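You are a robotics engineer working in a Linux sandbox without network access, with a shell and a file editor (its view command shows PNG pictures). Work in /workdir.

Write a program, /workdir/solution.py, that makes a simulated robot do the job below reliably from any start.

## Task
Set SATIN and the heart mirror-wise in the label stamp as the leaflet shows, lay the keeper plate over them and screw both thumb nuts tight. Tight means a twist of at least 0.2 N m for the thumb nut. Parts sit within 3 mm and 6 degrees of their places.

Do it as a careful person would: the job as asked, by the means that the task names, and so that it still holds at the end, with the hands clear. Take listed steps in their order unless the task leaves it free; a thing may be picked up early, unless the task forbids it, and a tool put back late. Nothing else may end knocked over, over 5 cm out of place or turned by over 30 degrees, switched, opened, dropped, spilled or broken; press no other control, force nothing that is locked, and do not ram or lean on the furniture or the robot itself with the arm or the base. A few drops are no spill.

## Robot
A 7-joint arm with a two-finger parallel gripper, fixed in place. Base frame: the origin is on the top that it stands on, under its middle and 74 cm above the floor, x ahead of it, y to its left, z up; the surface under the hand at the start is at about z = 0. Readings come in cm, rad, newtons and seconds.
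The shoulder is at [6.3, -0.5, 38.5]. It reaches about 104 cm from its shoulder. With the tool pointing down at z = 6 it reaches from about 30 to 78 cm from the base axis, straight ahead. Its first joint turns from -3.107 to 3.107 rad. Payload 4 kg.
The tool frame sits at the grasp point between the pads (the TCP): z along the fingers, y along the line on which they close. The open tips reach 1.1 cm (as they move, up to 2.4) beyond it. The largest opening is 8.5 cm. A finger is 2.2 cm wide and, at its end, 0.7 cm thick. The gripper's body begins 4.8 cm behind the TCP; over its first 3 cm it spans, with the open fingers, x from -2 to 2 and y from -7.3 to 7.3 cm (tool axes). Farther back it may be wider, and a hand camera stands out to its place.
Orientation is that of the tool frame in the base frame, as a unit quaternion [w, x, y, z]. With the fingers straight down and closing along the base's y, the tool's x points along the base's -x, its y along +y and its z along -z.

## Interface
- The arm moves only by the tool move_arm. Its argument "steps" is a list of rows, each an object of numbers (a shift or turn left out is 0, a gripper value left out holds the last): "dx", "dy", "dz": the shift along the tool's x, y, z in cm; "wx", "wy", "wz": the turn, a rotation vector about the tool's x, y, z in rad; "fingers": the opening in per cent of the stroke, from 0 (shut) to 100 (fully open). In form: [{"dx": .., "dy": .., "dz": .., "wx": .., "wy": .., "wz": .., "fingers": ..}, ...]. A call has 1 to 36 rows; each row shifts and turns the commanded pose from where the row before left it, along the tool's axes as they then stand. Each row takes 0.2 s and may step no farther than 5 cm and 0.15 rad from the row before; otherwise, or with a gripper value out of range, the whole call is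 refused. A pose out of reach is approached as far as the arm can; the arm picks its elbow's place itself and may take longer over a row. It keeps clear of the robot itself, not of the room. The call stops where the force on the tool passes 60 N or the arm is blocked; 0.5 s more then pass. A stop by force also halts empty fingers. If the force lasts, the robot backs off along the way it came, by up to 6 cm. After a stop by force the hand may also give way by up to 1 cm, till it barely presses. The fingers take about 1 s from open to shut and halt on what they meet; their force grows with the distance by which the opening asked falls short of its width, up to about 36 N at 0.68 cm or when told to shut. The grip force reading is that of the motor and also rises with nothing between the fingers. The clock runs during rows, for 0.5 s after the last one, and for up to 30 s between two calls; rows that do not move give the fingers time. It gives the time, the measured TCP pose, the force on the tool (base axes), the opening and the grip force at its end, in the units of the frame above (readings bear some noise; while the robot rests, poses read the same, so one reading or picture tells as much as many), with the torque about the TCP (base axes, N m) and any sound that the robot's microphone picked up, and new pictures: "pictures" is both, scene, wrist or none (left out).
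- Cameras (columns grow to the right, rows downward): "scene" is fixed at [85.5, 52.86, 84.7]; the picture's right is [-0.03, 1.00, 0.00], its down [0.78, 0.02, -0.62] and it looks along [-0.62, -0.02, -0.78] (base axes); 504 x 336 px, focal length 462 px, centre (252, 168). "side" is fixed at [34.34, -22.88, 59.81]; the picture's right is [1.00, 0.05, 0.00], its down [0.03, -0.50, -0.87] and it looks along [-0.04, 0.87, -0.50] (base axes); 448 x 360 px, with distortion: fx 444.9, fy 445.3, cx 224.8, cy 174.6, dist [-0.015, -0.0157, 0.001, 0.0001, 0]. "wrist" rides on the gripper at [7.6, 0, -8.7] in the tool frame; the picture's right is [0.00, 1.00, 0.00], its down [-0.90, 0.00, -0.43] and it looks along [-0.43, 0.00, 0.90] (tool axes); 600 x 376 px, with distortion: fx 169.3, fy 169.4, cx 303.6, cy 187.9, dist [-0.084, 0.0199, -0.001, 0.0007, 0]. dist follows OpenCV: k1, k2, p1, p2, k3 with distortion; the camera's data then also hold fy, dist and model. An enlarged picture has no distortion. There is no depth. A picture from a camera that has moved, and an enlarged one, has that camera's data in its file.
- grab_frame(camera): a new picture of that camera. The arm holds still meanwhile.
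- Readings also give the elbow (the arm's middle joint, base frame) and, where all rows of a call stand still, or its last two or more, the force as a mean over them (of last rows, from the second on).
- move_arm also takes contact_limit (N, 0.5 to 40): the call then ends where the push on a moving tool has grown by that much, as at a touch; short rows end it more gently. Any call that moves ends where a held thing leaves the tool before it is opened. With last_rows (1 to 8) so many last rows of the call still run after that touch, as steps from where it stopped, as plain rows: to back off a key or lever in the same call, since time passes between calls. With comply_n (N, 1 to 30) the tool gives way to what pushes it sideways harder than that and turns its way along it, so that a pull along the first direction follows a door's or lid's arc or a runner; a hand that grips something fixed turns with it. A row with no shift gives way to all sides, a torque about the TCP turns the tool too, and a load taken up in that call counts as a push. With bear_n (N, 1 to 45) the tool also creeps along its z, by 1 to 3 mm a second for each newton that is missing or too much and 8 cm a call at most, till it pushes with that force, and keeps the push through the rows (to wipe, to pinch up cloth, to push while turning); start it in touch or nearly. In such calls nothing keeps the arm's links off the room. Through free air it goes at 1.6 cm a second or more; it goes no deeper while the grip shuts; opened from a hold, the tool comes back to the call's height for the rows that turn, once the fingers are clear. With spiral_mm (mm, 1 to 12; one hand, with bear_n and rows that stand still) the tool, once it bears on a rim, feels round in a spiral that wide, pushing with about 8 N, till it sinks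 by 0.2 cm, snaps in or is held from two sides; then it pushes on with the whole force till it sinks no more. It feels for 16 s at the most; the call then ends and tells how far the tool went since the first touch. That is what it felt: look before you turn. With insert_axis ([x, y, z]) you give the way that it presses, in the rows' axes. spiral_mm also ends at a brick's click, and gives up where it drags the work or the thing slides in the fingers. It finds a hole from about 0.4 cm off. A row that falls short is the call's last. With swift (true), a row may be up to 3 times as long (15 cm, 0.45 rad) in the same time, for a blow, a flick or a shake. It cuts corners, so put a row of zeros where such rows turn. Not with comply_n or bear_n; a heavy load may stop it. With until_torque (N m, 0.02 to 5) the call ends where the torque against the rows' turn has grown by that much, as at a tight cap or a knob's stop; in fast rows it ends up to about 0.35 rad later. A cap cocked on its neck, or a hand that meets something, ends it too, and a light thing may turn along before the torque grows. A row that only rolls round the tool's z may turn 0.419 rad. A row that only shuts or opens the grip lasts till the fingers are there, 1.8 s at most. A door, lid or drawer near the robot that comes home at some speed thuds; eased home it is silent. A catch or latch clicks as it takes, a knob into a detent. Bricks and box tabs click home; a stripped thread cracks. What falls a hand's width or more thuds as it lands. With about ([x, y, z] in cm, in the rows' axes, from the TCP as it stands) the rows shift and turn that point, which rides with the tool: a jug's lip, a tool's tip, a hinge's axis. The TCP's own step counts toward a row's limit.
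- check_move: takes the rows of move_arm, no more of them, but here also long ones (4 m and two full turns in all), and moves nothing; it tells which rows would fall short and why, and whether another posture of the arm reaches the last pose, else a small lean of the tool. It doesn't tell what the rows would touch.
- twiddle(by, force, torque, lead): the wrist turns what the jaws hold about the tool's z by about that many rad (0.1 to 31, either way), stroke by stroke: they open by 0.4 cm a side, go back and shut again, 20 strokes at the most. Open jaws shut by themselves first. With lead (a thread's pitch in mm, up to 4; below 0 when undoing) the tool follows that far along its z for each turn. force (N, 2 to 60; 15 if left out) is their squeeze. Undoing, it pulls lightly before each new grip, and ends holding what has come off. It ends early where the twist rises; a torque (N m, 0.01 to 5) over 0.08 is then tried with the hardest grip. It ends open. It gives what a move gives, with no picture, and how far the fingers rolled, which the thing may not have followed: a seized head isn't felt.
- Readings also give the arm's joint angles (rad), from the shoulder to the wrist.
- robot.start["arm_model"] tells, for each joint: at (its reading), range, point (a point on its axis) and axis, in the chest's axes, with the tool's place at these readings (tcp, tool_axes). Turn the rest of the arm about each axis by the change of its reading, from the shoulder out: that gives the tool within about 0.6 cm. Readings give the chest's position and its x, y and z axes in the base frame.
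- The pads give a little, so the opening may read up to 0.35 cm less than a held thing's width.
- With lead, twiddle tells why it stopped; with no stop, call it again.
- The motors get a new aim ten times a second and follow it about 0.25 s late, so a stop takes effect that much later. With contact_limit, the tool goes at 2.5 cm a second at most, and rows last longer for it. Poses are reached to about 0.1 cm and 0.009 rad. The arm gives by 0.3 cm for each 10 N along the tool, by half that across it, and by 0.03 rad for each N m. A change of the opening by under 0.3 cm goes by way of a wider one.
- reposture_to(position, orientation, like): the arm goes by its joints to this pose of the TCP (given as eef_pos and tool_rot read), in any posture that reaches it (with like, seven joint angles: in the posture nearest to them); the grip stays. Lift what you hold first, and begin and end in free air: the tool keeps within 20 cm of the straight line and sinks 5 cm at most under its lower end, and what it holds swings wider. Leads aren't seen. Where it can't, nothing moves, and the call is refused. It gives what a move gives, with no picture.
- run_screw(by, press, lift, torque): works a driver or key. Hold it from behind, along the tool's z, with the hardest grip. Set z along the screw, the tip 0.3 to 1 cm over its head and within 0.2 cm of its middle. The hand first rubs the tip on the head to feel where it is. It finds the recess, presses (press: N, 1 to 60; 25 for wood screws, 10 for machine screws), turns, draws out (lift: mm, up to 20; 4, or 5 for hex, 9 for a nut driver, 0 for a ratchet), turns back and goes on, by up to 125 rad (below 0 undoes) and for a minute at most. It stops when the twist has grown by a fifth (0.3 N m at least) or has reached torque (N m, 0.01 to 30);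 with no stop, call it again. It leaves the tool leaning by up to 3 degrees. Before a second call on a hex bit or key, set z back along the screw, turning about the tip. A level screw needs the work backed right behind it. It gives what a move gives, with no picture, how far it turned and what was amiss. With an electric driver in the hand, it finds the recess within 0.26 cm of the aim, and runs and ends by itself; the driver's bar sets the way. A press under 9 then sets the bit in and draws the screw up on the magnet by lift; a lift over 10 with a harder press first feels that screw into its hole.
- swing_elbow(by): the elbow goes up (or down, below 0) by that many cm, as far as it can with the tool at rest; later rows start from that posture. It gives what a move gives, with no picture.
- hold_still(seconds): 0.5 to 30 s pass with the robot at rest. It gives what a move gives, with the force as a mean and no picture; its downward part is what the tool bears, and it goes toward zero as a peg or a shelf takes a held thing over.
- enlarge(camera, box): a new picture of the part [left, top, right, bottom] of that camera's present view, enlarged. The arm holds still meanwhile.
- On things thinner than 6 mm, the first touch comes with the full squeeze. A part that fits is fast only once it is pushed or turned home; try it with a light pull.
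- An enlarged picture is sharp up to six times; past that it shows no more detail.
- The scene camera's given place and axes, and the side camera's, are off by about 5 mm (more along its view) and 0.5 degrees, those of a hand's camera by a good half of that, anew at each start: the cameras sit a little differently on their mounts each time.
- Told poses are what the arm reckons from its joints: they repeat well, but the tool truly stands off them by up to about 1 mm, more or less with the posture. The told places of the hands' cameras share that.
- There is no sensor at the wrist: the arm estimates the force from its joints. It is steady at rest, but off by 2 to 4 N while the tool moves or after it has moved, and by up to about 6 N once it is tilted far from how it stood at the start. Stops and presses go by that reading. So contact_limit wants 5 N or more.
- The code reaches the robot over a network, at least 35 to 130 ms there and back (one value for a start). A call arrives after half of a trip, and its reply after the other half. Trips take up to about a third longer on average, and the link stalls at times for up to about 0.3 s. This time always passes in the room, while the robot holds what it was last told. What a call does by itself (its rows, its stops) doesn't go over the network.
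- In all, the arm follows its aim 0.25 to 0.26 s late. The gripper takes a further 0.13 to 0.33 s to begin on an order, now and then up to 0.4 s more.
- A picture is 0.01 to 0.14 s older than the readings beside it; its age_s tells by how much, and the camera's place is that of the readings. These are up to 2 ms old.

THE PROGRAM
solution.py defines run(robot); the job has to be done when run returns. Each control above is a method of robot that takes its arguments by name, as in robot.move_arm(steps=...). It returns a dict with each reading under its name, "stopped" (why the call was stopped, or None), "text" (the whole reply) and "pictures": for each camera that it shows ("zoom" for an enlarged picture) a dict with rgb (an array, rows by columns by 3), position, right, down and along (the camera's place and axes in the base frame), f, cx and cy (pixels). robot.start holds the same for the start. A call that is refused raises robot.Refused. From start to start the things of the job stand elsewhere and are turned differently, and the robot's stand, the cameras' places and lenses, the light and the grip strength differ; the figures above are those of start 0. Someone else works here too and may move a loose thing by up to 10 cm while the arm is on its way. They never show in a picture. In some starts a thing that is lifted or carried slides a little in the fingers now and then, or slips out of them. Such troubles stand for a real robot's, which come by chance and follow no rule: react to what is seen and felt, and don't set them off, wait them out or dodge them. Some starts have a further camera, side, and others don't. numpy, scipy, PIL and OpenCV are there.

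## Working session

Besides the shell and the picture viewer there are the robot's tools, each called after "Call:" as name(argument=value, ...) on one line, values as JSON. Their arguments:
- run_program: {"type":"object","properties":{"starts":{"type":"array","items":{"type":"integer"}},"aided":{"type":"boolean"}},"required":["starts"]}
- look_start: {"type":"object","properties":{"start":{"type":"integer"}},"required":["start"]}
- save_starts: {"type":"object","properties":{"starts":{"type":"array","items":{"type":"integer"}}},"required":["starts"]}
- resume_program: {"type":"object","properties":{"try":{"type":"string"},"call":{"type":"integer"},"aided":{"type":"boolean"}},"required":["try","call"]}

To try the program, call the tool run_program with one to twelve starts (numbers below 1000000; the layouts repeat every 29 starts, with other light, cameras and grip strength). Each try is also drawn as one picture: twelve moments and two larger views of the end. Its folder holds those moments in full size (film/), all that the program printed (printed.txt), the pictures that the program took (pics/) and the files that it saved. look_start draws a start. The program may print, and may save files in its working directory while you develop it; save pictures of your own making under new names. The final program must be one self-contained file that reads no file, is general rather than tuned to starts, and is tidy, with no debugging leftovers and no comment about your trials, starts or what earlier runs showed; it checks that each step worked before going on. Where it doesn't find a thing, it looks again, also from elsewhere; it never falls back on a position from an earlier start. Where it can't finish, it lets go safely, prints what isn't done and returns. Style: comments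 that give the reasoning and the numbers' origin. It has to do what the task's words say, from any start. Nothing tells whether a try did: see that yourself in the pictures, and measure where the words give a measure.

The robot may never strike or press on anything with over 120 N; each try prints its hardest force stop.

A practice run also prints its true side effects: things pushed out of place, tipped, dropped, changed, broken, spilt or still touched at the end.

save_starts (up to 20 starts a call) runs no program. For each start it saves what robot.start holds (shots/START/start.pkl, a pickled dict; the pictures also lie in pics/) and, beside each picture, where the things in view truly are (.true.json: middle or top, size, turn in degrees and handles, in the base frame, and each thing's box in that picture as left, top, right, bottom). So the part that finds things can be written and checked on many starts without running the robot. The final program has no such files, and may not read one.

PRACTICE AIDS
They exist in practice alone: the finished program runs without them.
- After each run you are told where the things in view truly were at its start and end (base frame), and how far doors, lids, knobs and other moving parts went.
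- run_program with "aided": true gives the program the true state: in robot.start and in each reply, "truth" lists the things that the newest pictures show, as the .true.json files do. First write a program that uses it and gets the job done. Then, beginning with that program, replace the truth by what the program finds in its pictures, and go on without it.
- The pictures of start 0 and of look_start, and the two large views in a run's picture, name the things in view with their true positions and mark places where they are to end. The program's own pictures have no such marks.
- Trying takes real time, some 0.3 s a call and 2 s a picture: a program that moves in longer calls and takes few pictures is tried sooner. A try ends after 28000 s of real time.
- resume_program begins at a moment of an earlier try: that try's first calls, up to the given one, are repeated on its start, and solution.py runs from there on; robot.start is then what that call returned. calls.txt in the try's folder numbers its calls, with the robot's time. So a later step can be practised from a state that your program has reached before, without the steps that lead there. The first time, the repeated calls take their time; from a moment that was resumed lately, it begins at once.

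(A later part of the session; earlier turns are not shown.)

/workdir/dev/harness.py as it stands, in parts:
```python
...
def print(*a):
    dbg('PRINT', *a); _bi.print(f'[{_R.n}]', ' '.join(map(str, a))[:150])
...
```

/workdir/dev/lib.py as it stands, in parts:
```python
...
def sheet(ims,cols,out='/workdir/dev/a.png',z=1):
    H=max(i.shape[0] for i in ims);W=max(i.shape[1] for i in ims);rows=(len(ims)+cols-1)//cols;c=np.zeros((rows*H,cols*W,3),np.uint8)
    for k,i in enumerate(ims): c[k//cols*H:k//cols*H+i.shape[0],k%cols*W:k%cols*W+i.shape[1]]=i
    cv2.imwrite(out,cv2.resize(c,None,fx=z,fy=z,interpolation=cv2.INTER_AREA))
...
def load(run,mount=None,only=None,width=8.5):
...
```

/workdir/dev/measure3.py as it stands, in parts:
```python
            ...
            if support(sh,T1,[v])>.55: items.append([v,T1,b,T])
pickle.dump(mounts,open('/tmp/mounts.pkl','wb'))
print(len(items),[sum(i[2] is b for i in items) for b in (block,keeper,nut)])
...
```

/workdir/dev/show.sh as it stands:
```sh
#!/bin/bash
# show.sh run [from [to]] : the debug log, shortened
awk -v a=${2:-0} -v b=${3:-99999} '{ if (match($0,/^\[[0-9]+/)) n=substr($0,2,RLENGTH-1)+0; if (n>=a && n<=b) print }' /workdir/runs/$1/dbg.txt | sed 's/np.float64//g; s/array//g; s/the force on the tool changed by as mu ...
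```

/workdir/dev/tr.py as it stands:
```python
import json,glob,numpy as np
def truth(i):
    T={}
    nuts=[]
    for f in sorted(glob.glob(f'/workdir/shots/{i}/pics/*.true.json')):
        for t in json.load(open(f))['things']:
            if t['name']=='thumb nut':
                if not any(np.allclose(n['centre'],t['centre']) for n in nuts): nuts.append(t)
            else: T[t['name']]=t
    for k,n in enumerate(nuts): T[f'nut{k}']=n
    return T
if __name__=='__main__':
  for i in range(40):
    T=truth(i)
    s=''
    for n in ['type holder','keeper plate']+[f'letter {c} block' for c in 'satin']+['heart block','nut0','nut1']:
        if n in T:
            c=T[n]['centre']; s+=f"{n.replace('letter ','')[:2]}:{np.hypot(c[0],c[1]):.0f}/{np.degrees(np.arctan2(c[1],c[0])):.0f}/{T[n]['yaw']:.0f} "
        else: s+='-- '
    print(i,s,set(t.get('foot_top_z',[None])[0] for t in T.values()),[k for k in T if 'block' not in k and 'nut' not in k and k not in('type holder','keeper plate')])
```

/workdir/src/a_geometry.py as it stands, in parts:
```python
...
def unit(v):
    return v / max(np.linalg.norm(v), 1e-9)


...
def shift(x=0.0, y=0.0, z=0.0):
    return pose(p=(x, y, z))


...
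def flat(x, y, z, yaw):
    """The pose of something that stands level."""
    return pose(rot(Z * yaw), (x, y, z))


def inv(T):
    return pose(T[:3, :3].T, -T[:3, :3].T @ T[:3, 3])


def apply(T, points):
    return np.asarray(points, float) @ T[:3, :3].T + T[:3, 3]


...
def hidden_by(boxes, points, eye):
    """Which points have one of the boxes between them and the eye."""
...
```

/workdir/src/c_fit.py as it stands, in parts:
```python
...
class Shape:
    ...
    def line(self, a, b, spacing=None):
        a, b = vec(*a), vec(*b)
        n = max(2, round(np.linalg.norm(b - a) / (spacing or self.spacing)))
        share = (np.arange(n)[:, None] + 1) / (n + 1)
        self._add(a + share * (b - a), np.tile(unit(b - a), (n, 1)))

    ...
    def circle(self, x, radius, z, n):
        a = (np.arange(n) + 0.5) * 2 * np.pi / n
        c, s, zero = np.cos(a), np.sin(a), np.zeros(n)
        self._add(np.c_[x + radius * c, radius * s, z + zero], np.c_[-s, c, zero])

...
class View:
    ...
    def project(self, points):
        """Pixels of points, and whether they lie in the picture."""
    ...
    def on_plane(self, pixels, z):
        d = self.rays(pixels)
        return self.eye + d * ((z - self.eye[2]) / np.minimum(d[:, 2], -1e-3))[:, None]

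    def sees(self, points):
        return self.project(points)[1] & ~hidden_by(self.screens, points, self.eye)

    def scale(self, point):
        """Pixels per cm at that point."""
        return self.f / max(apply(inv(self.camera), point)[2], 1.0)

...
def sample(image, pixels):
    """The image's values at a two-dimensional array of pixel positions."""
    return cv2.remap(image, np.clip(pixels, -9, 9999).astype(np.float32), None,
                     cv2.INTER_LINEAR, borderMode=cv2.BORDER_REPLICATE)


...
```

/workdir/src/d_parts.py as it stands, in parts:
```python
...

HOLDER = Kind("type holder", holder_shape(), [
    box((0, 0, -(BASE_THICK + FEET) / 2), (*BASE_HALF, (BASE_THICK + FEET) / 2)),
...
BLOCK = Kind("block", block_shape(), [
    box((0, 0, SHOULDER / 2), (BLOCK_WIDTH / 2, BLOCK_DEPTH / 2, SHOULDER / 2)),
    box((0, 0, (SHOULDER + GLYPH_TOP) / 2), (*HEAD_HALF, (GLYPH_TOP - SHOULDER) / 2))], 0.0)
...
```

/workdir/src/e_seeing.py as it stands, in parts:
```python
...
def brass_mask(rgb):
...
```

```bash
cd /workdir; dev/show.sh 012_start2 38 196 | grep -e 'in hand' -e down -e slid -e seated -e felt | cut -c1-120; W=900 dev/show.sh 012_start2 196
```

```text
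[46 99s] in hand S block [0.73 0.78] [-0.006 -0.002 0.059 -0.002 0.002 -0.002] [ 0.015 0.001 0.105 -0.001 0.018 -0.003]
[50 104s] in hand S block [0.93 0.84] [-0.001 -0.001 -0.028 -0.002 -0.026 -0.001] [-0.006 -0.003 -0.04 -0.003 -0.028 -0.
[54 108s] down False [-0.386 -0.06 0.034] [-1.5 -1.2 4.9]
[56 111s] slid [-0.006 0.045 0.136] [ 3.2 -0.1 0.1]
[60 114s] seated S block 0.84 0.77 [ 0.019 0.018 -0.002 0.017 -0.019 -0.002]
[68 125s] in hand A block [0.95 0.88] [ 0.077 0.008 0.008 0.002 0.008 -0.003] [ 0.081 0.008 -0.001 0.002 0.008 -0.003]
[82 143s] in hand A block [0.88 0.83] [ 0.011 0.005 0.098 0.001 -0.005 -0.001] [-0.001 0.002 0.118 0. -0.008 -0.001]
[86 147s] in hand A block [0.88 0.81] [-0.012 -0.001 0.011 -0.001 0.011 0. ] [-0.014 -0.001 0.014 -0.001 0.011 0. ]
[89 151s] down False [-0.365 0.045 0.11 ] [-2.2 -0.3 5.6]
[91 154s] slid [-0.037 0.058 0.337] [ 2.6 -0.2 -2.7]
[95 156s] seated A block 0.84 0.78 [-0.066 -0.013 0.063 -0.006 0.017 -0.002]
[104 169s] in hand T block [0.87 0.79] [ 0.031 0.003 0.086 0. -0.018 -0.003] [ 0.023 0.003 0.101 0. -0.02 -0.003]
[108 173s] in hand T block [0.81 0.75] [-0.024 0.001 -0.009 0.001 0.025 -0.002] [-0.026 0.001 -0.007 0.001 0.026 -0.002]
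[112 178s] down False [-0.436 -0.017 0.1 ] [ 0.8 -1.1 4.4]
[114 181s] slid [-0.034 0.059 0.322] [ 4.1 -1.2 -0.7]
[118 183s] seated T block 0.82 0.78 [-0.047 -0.008 0.024 -0.007 0.017 -0.003]
[126 194s] in hand I block [0.88 0.78] [-0.029 -0.002 0.119 0. 0.018 -0.001] [-0.02 0. 0.138 0.001 0.022 -0.001]
[130 199s] in hand I block [0.85 0.8 ] [ 0.009 0.005 0.004 0.001 -0.009 0. ] [ 0.013 0.006 -0. 0.001 -0.025 0.001]
[134 204s] down True [-0.332 0.001 0.209] [-1. -1.1 2.7]
[136 206s] slid [-0.082 -0.012 0.285] [ 1.8 -1.9 0.4]
[140 209s] seated I block 0.85 0.75 [ 0.096 0.008 0.101 0.009 -0.028 -0. ]
[148 220s] in hand N block [0.75 0.71] [ 0.024 0.003 0.098 0.002 0.004 -0.002] [-0.031 0. 0.143 0.003 0.01 -0.004]
[152 225s] in hand N block [0.86 0.59] [-0.024 -0.001 0.029 0. -0.002 0. ] [-0.018 -0.001 0.028 0. -0.014 -0. ]
[155 229s] down True [-0.353 -0.037 0.286] [ 0.1 -0.6 0.9]
[157 232s] slid [-0.176 0.003 0.363] [ 3.8 -1.1 -1.4]
[161 234s] seated N block 0.86 0.76 [-0.117 -0.02 0.107 0.01 0.017 0.008]
[169 246s] in hand heart block [0.93 0.86] [-0.013 -0.026 0.065 0.005 0.001 0.001] [-0.014 -0.023 0.076 0.005 0.001 0.00
[183 268s] in hand heart block [0.88 0.81] [ 0.005 0.005 0.048 0.002 0.014 -0.002] [-0.003 0.004 0.059 0.001 0.013 -0.00
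[187 273s] in hand heart block [0.8 0.54] [-0.01 -0.001 0.034 0. -0.004 -0.001] [-0.333 -0.003 0.143 -0. 0.382 0.002]
[191 278s] down False [-0.08 -0.058 0.206] [-2.1 -0.9 5.1]
[195 280s] seated heart block 0.82 0.82 [-0.206 -0.012 0.144 0.006 0.039 0.005]
[197 284s] confirm keeper plate 0.13 | true keeper plate off [ 0.02 -0.03 -0.01] yaw -135.0 tilt 0
[202 292s] picked keeper plate 4.57 21.4
[203 294s] STOP move_arm {} stopped in row 8: the held thing left the tool [-0.9, -0.3, 0.5]
[203 294s] PRINT Trying again: the keeper plate slipped out of the fingers.
[207 299s] examine keeper plate [45.6 -6.1 1.7] -> None 
[209 301s] spot_plates [(0.77, 49.0, -1.0, 2.0), (0.75, 49.0, -1.0, 3.0), (0.45, 53.0, 19.0, 2.0), (0.43, 53.0, 18.0, 3.0), (0.35, 45.0, -3.0, 3.0), (0.35, 45.0, -3.0, 2.0)]
[211 304s] examine keeper plate [48.9 -0.6 1.7] -> None 
[213 305s] examine keeper plate [48.7 -0.8 2.9] -> keeper plate [48.65 -0.84 2.9 ] yaw 30.2 tilt 0.0 | true keeper plate off [-0.05 -0.14 0.05] yaw -150.0 tilt 7
[213 305s] plan keeper plate ((1.09), 6.0, 0.0, 'pick', ([-0.02 , 42.658, 5.014, -0. , 0.001, 0.547]), 'place', ([ 0.399, 51.647, 7.31 , 0.003, 0.007, -0.752]), 'tilt', 0.01)
[215 307s] confirm keeper plate 0.72 | true keeper plate off [-0.7 -0.45 0.07] yaw -150.0 tilt 7
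[215 307s] PRINT Trying again: the keeper plate has moved.
[217 310s] plan keeper plate ((0.49), 6.0, 0.0, 'pick', ([-0.027, 42.016, 4.762, -0.001, 0.002, 0.555]), 'place', ([ 0.399, 51.645, 7.04 , 0.003, 0.007, -0.752]), 'tilt', 0.01)
[219 311s] confirm keeper plate 0.02 | true keeper plate off [-0.69 -0.47 0.07] yaw -150.0 tilt 7
[224 319s] picked keeper plate 4.57 20.8
[226 322s] in hand keeper plate [0.63 0.74] [ 0.053 -0.009 -0.086 0.002 0.016 -0.004] [ 0.553 -0.014 -0.072 0. 0.098 -0.001]
[227 322s] sight 0.67 [-1.184 -0.047 0.009 0. 0. -0.019]
[230 325s] in hand keeper plate [0.82 0.79] [ 0.032 0.004 0.016 0.001 0.003 -0.001] [ 0.356 0.009 -0.037 0.001 -0.009 -0.001]
[231 325s] sight 0.86 [-1.054 0.022 -0.111 -0. -0. 0.018]
[233 327s] over [-0.003 -0.049 2.044] [ 0.7 -0.4 -0.6]
[234 330s] STOP move_arm {'contact_limit': 9.0} stopped in row 13: touch [-0.1, -1.1, 1.8]
[234 330s] down True [-0.089 -0.08 0.685] [-0.1 -1.1 1.8]
[235 348s] felt [-0.164 0.003 0.588] [ 1.3 -0.6 5.9] None
[236 364s] felt [-0.312 -0.122 0.531] [-0.9 0.1 7.8] None
[239 367s] seated keeper plate 0.69 0.61 [0.019 0.136 0.078 0.004 0.023 0. ]
[239 367s] plan thumb nut ((0.0), 4.0, 0.0, 'pick', ([-0.244, 27.439, 4.359, 0. , 0. , -0.02 ]), 'place', ([ 0.455, 48.848, 8.202, 0.003, 0.007, 0.238]), 'tilt', 0.01)
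[241 371s] confirm thumb nut 0.14 | true thumb nut off [-0. -0.06 0.02] yaw 23.0 tilt 0
[246 378s] picked thumb nut 2.56 21.5
[248 382s] in hand thumb nut [0.81 0.73] [ 0.007 -0.014 0.086 -0.017 -0.008 0. ] [-0.013 0.012 0.139 -0.023 -0.011 0. ]
[249 382s] sight 0.53 [-0.049 0.073 -0.014 -0. 0. 0.006]
[252 385s] in hand thumb nut [0.8 0.73] [-0.004 0.006 0.004 -0.001 -0.002 -0. ] [-0.004 0.007 0.005 -0. -0.002 -0. ]
[253 385s] sight 0.55 [-0.167 0.004 0.056 -0.001 -0. -0.001]
[257 390s] over [-0.007 0.022 1.503] [-0.1 -0.9 1.2]
[258 391s] STOP move_arm {'contact_limit': 9.0} stopped in row 5: touch [-0.7, -0.1, 1.4]
[258 391s] down True [ 0.018 -0.026 1.373] [-0.7 -0.1 1.4]
[260 456s] twiddle [0.22 0.065 1.65 ] clock: 456.2|eef_pos: [49.83, 21.29, 9.85]|tool_rot: [0.003, 0.005, 1.0, 0.004]|force: [0.1, -1.7, -0.1]|mean force: [0.21, -1.77, 0.41]|torque: [0.33, -0.17, -0.02]|grip_width: 3.85|grasp_force: 0.1|joint angles: [0.934, 0.969, 0.805, 1.747, -0.927, 0.845, -2.836]|elbow: [27.4, 27.6, 61.99]|chest position: [-0.0, 0.0, 38.48]|chest axes: [[1.0, 0.0, 0.0], [0.0, 1.0, 0.0], [0.0, 0.0, 1.0]]|fingers rolled: 16.406|strokes: 6
[262 516s] twiddle [0.46 0.291 1.838] clock: 516.2|eef_pos: [49.51, 21.19, 10.04]|tool_rot: [0.006, 0.004, 1.0, -0.001]|force: [-0.5, -0.2, 0.9]|mean force: [-0.25, -0.18, 0.96]|torque: [0.02, -0.22, -0.04]|grip_width: 3.64|grasp_force: 0.2|joint angles: [0.953, 0.963, 0.817, 1.759, -0.923, 0.84, -2.84]|elbow: [26.77, 27.9, 62.09]|chest position: [-0.0, 0.0, 38.48]|chest axes: [[1.0, 0.0, 0.0], [0.0, 1.0, 0.0], [0.0, 0.0, 1.0]]|fingers rolled: 12.566|strokes: 5
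[264 576s] twiddle [0.408 0.327 1.949] clock: 575.7|eef_pos: [49.56, 21.17, 10.15]|tool_rot: [0.004, 0.003, 1.0, -0.006]|force: [-0.6, -0.9, 0.7]|mean force: [-0.68, -0.96, 0.76]|torque: [0.18, -0.2, -0.03]|grip_width: 3.74|grasp_force: 0.1|joint angles: [0.949, 0.962, 0.808, 1.749, -0.895, 0.841, -2.866]|elbow: [26.91, 27.8, 62.21]|chest position: [-0.0, 0.0, 38.48]|chest axes: [[1.0, 0.0, 0.0], [0.0, 1.0, 0.0], [0.0, 0.0, 1.0]]|fingers rolled: 12.566|strokes: 5
[266 621s] STOP twiddle {'by': 25, 'torque': 0.35, 'lead': 1.25} the grip shut on nothing [-0.4, -0.9, 0.1]
[266 621s] twiddle [0.409 0.411 2.35 ] clock: 620.9|eef_pos: [49.41, 21.04, 10.55]|tool_rot: [-0.002, 1.0, -0.007, 0.006]|force: [-0.4, -0.9, 0.1]|mean force: [0.11, -0.65, 0.2]|torque: [0.16, -0.21, 0.01]|grip_width: 0.0|grasp_force: 17.7|joint angles: [0.469, 0.805, 0.03, 1.745, -0.035, 0.579, -0.435]|elbow: [33.31, 13.31, 67.59]|chest position: [-0.0, 0.0, 38.48]|chest axes: [[1.0, 0.0, 0.0], [0.0, 1.0, 0.0], [0.0, 0.0, 1.0]]|fingers rolled: 6.283|strokes: 3|stopped: the grip shut on nothing
[271 624s] seated thumb nut 0.6 0.41 [ 0.375 0.719 -0.002 0.001 0.006 -0. ]
[271 624s] plan thumb nut ((0.0), 4.0, 0.0, 'pick', ([ 0.278, 36.222, 4.36 , 0. , -0. , -0.018]), 'place', ([ 0.287, 59.162, 8.084, 0.002, 0.006, -0.114]), 'tilt', 0.01)
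[273 632s] PRINT Trying again: the arm fell short of where it was sent (None).
[274 634s] plan thumb nut ((0.0), 4.0, 0.0, 'pick', ([ 0.278, 36.222, 4.36 , 0. , -0. , -0.018]), 'place', ([ 0.287, 59.162, 8.084, 0.002, 0.006, -0.114]), 'tilt', 0.01)
[275 636s] PRINT Trying again: the arm fell short of where it was sent (None).
[276 637s] plan thumb nut ((0.0), 4.0, 0.0, 'pick', ([ 0.278, 36.222, 4.36 , 0. , -0. , -0.018]), 'place', ([ 0.287, 59.162, 8.084, 0.002, 0.006, -0.114]), 'tilt', 0.01)
[277 639s] PRINT Trying again: the arm fell short of where it was sent (None).
[277 639s] PRINT Not done: the arm fell short of where it was sent (None).
[277 639s] END calls 277 pics 91 cpu 34
```

View /workdir/runs/012_start2/film.png

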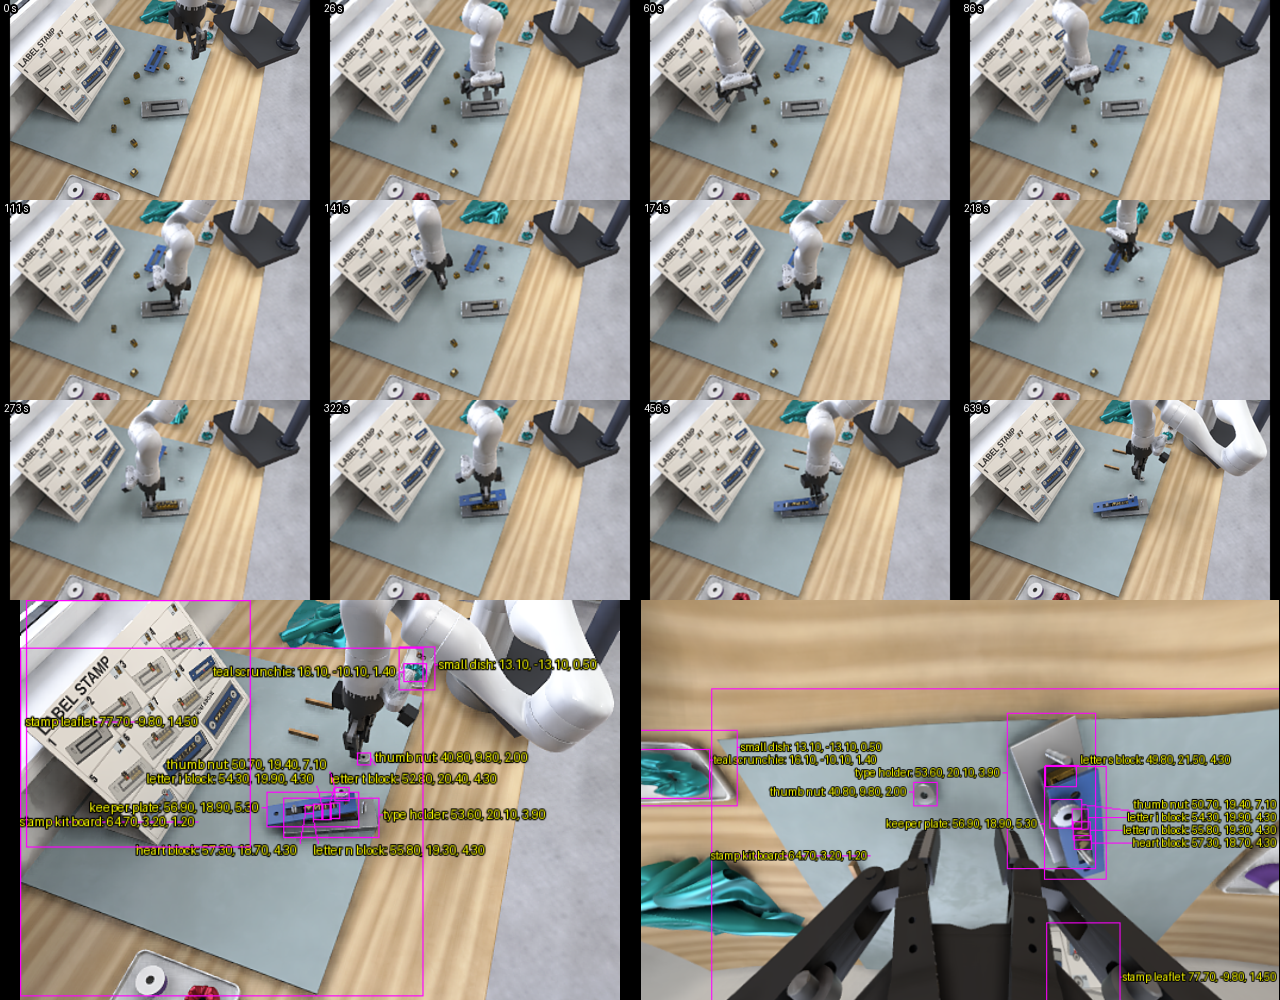

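```bash
cd /workdir; cat > /tmp/t1.py <<'E'
exec(open('/workdir/dev/lib.py').read())
V=load('012_start2',only=[211,215,226,227,230,231])+load('012_start15',only=[228,229,230,231,232,233])
sheet([v.rgb[:,:,::-1] for v in V],3,z=0.9)
print([v.i for v in V])
E
python3 /tmp/t1.py; dev/show.sh 012_start15 215 240; dev/show.sh 012_start7 75 135 | cut -c1-170
```

```text
[211, 215, 226, 227, 230, 231, 232, 233]
[215 352s] in hand heart block [0.78 0.71] [-0.036 -0.001 -0.023 0. 0.017 0.001] [-0.037 -0. -0.027 0. 0.019 0.001]
[216 352s] sight 0.67 [-0.025 -0.014 0.024 -0.001 0.002 -0. ]
[218 354s] over [-0.104 0.028 1.034] [ 0.6 -1.2 -1.8]
[219 357s] down False [-0.139 -0.023 0.115] [-1.9 0.2 3.8]
[223 360s] seated heart block 0.85 0.87 [-0.172 -0.01 0.03 0.005 0.041 0.003]
[223 360s] plan keeper plate ((0.02), 6.0, 0.0, 'pick', ([-0.147, 41.159, 4.088, 0. , -0. , 0.929]), 'place', ([ 0.044, 54.512, 6.319, 0.002, 0.009, -0.934]), 'tilt', 0.01)
[225 364s] confirm keeper plate 0.03 | true keeper plate off [-0.01 0.05 -0.03] yaw -135.0 tilt 0
[230 372s] picked keeper plate 4.56 26.2
[232 376s] in hand keeper plate [0.81 0.74] [-0.014 -0.012 0.011 0. 0.001 -0. ] [-0.016 -0.011 0.014 -0. 0.001 -0. ]
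[233 376s] PRINT Trying again: the holder is no longer where it was.
[236 384s] in hand keeper plate [0.82 0.76] [ 0.023 -0.016 0.039 0.002 -0.009 -0.004] [ 0.024 -0.018 0.072 0.001 -0.015 -0.004]
[238 388s] STOP move_arm {'contact_limit': 9.0} stopped in row 7: touch [-0.1, -1.7, 0.4]
[77 145s] seated S block 0.83 0.85 [-0.089 -0.022 0.173 0.005 0.017 0.006]
[77 145s] plan block ((1.28), 3.0, 0.0, 'pick', ([ 0.382, 44.266, 3.992, 0.666, -0.139, 1.355]), 'place', ([ 0.439, 43.929, 3.994, 0.374, 0.796, -0.439]), 'tilt', 1.57)
[79 149s] confirm block 0.2 | true letter a block off [-0.04 -0.05 -1.13] yaw 9.0 tilt 0
[83 156s] picked block 1.6 23.5
[85 163s] in hand block [0.97 0.92] [-0.001 -0.224 0.133 -0.004 0. -0.004] [-0. -0.222 0.173 -0.003 0. -0.004]
[87 166s] STOP move_arm {'contact_limit': 9.0} stopped in row 8: touch [-0.6, 0.1, 1.1]
[91 172s] upright None 0.0
[95 179s] any [44.05 18.68 2.95] yaw 90.2 tilt 148.0 0.39
[95 179s] examine block [44.8 18.7 2.4] -> None 
[97 183s] spot_blocks [(0.08, 44.0, 19.0, 1.0), (0.07, 57.0, 29.0, 1.0)]
[99 185s] upright None 0.0
[103 196s] any [43.94 18.71 3.09] yaw 89.6 tilt 151.7 0.4
[103 196s] examine block [44.5 18.8 1.2] -> None 
[115 215s] spot_blocks [(0.08, 47.0, 42.0, 1.0), (0.08, 44.0, 19.0, 1.0), (0.07, 36.0, 43.0, 1.0), (0.07, 34.0, 33.0, 1.0), (0.07, 57.0, 29.0, 1.0)]
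[117 220s] upright None 0.0
[121 228s] any [44.18 18.66 3.57] yaw -91.1 tilt 159.3 0.32
[121 228s] examine block [44.1 18.6 1.2] -> None 
```

View /workdir/dev/a.png

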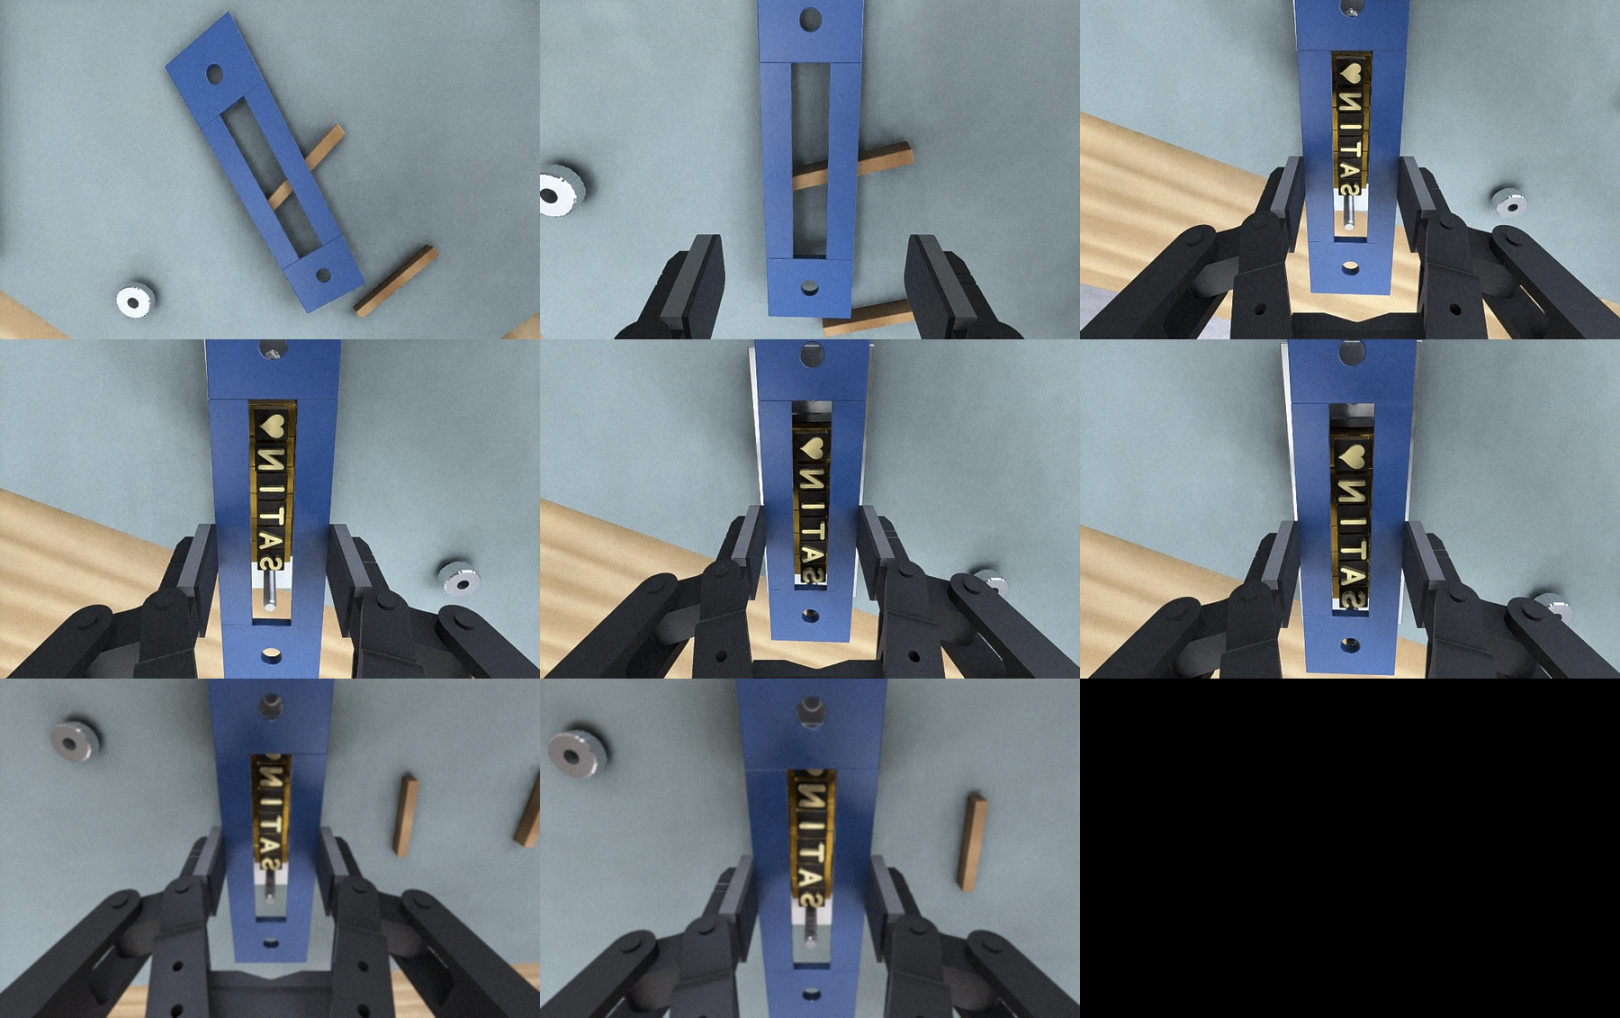

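```bash
cd /workdir; dev/show.sh 012_start7 19 52 | cut -c1-170; cat > /tmp/t1.py <<'E'
exec(open('/workdir/dev/lib.py').read())
V=load('012_start7',only=list(range(21,37))+[91,93,95])
V=[v for v in V if np.linalg.norm(v.on_plane((300,188),2.5)[0][:2]-(46,18))<4]+load('010_start16',only=[277,279,281])
ims=[]
for v in V:
    im=v.rgb[:,:,::-1].copy();ims.append(im[60:330,150:450].copy());m=brass_mask(v.rgb);im[m>0]=(255,0,255);ims.append(im[60:330,150:450])
sheet(ims,6,z=0.9)
print([v.i for v in V])
E
python3 /tmp/t1.py
```

```text
[20 49s] examine keeper plate [72.2 36.5 2.9] -> keeper plate [72.29 36.35 2.92] yaw 0.8 tilt 0.0 | true keeper plate off [ 0.19 -0.05 -0.03] yaw 0.0 tilt 0
[20 49s] spot_blocks [(0.07, 35.0, 33.0, 1.0), (0.07, 25.0, 20.0, 1.0), (0.07, 47.0, 19.0, 1.0), (0.07, 36.0, 43.0, 1.0), (0.07, 57.0, 29.0, 1.0)]
[22 53s] upright heart 0.85
[22 53s] examine block [34.7 32.9 1.2] -> heart block [33.92 33.16 1.2 ] yaw 32.4 tilt 0.0 | true heart block off [0.02 0.06 0.02] yaw 32.0 tilt 0
[24 56s] upright S 0.79
[24 56s] examine block [25. 20.2 1.2] -> S block [24.87 19.7 1.2 ] yaw -110.9 tilt 0.0 | true letter s block off [ 0.07 -0. 0.02] yaw 69.0 tilt 0
[26 59s] upright None 0.0
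[30 69s] any [46.79 18.1 3.05] yaw -170.3 tilt 179.2 0.64
[30 69s] examine block [46.6 18.7 1.2] -> block [46.79 18.1 3.05] yaw -170.3 tilt 179.2 | true letter a block off [ 0.08 0.08 -1.17] yaw 9.0 tilt 0
[32 72s] upright T 0.89
[32 72s] examine block [35.6 42.8 1.2] -> T block [35.79 42.95 1.2 ] yaw -124.0 tilt 0.0 | true letter t block off [-0.11 0.05 0.02] yaw -124.0 tilt 0
[34 76s] upright I 0.9
[34 76s] examine block [56.7 29.2 1.2] -> I block [56.64 29.07 1.2 ] yaw 178.3 tilt 0.0 | true letter i block off [-0.06 0.07 0.02] yaw 178.0 tilt 0
[34 76s] spot_nuts [(0.91, 71.0, 28.0, 1.0), (0.86, 53.0, 16.0, 1.0), (0.48, 25.0, 19.0, 1.0), (0.4, 67.0, 33.0, 1.0), (0.4, 34.0, 33.0, 1.0), (0.4, 77.0, 33.0, 1.0), (0.
[36 82s] examine thumb nut [71.4 28.3 1.2] -> thumb nut [71.38 28.38 1.2 ] yaw 0.4 tilt 0.0 | true thumb nut off [-0.02 0.08 -0. ] yaw 141.0 tilt 0
[38 85s] examine thumb nut [52.8 16.2 1.2] -> thumb nut [52.66 16.23 1.2 ] yaw 0.4 tilt 0.0 | true thumb nut off [-0.04 0.13 -0. ] yaw -138.0 tilt 0
[26, 28, 30, 91, 93, 95, 277, 279, 281]
```

View /workdir/dev/a.png

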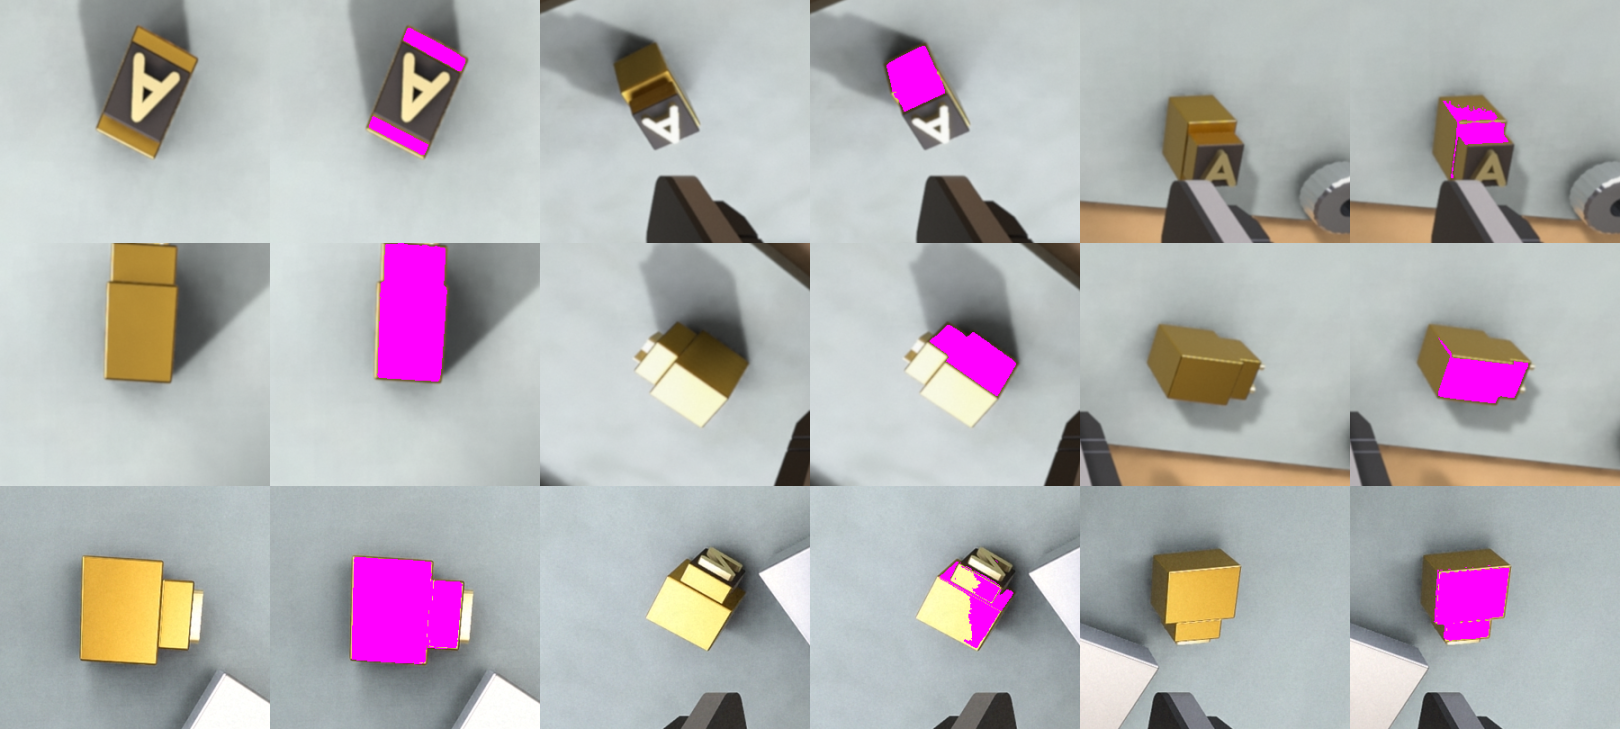

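```bash
cd /workdir; cat > /tmp/t2.py <<'E'
exec(open('/workdir/dev/lib.py').read())
mounts=pickle.load(open('/tmp/mounts.pkl','rb'))
S={'brass':[],'wood':[],'rest':[],'board':[],'steel':[]};whites=[]
rng=np.random.default_rng(0)
for run,mount in mounts.items():
    st=int(run.split('start')[1]);TT=truth(st)
    b=TT.get('stamp kit board')
    k=TT['keeper plate'];K=flat(*k['centre'][:2],2.9,np.radians(k['yaw']));board=K@shift(-20,7,-1.7)
    if b: board=flat(*b['centre'][:2],1.2,np.radians(b['yaw']))
    h=TT['type holder'];H=flat(*h['centre'][:2],2.8,np.radians(h['yaw']))
    V=load(run,mount,only=range(1,38));ws=[]
    P=apply(board,np.c_[rng.uniform(-34,34,3000),rng.uniform(-27,6,3000),np.zeros(3000)])
    for v in V:
        ok=v.sees(P)
        if ok.sum()>10: v.white=np.median(sample(v.rgb,v.project(P[ok])[0][None])[0],0);ws.append(v.white/v.white[1])
    white=np.median(ws,0);whites.append(white);print(run,white,np.std(ws,0))
    def take(name,v,Q,ok=None):
        o=v.sees(Q) if ok is None else ok&v.sees(Q)
        if o.any(): S[name].append(np.c_[sample(cv2.GaussianBlur(v.rgb,(0,0),.8),v.project(Q[o])[0][None])[0].astype(float),np.tile(white,(o.sum(),1))])
    for v in V:
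        take('board',v,P[:100]); take('wood',v,apply(board,np.c_[rng.uniform(-34,34,60),rng.uniform(-36,-32,60),np.zeros(60)-1.2]))
        take('rest',v,apply(K,[(x,y,-.5) for x in(-5.2,5.2) for y in(-3.3,3.3)]))
        take('steel',v,apply(H,[(x,y,0) for x in(-8,-4,0,4,8) for y in(-3,3)]))
        for n,t in TT.items():
            if 'block' in n and not t['tilt']:
                T=flat(*t['centre'][:2],1.2,np.radians(t['yaw']))
                Q=np.array([(sx*.8,y,z) for sx in(-1,1) for y in(-.6,.6) for z in(.8,1.3)]+[(x,sy*1.2,z) for sy in(-1,1) for x in(-.3,.3) for z in(.8,1.3)]+[(0,1,2),(0,-1,2)])
                N=np.array([(sx,0,0) for sx in(-1,1) for _ in range(4)]+[(0,sy,0) for sy in(-1,1) for _ in range(4)]+[(0,0,1)]*2)
                e=apply(inv(T),v.eye);ok=(N@unit(e)>.35)&~hidden_by([(B,h-.01) for B,h in BLOCK.shape.boxes],Q,e)
                if v.scale(T[:3,3])>25: take('brass',v,apply(T,Q),ok)
S={k:np.vstack(v) for k,v in S.items()};pickle.dump(S,open('/tmp/col.pkl','wb'))
im=np.full((700,1400,3),255,np.uint8)
for (k,a),c in zip(S.items(),[(0,0,255),(0,150,0),(255,0,0),(0,0,0),(200,0,200)]):
    print(k,len(a))
    for j,rgb in enumerate((a[:,:3],a[:,:3]/a[:,3:])):
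        x=(rgb[:,0]-rgb[:,1])/(rgb[:,0]+rgb[:,1]+12);y=(rgb[:,1]-rgb[:,2])/(rgb[:,1]+rgb[:,2]+12)
        for p,q in list(zip(x,y))[:4000]: cv2.circle(im,(int(700*j+200+p*1500),int(600-q*900)),1,c,-1)
for j in (0,1):
    for t in np.arange(-.1,.7,.1): cv2.line(im,(700*j,int(600-t*900)),(700*j+690,int(600-t*900)),(190,190,190));cv2.putText(im,f'{t:.1f}',(700*j,int(600-t*900)),0,.4,(0,0,0))
    for t in np.arange(-.1,.31,.1): cv2.line(im,(int(700*j+200+t*1500),0),(int(700*j+200+t*1500),700),(190,190,190))
cv2.imwrite('/workdir/dev/a.png',im)
E
python3 /tmp/t2.py
```

```text
009_start0 [0.934 1.    1.006] [0.004 0.    0.004]
009_start4 [0.853 1.    1.081] [0.005 0.    0.016]
009_start5 [0.88  1.    1.044] [0.006 0.    0.014]
009_start10 [0.959 1.    1.003] [0.004 0.    0.012]
009_start12 [0.877 1.    1.072] [0.006 0.    0.007]
009_start13 [0.906 1.    1.063] [0.005 0.    0.006]
009_start18 [0.961 1.    0.977] [0.004 0.    0.016]
009_start20 [0.882 1.    1.137] [0.004 0.    0.006]
009_start23 [0.861 1.    1.053] [0.006 0.    0.006]
009_start26 [0.967 1.    1.043] [0.011 0.    0.017]
011_start2 [0.896 1.    1.043] [0.004 0.    0.007]
011_start7 [0.963 1.    0.994] [0.007 0.    0.007]
011_start15 [0.922 1.    1.037] [0.008 0.    0.014]
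010_start16 [0.947 1.    1.012] [0.008 0.    0.006]
brass 263
wood 1663
rest 252
board 5784
steel 814
```

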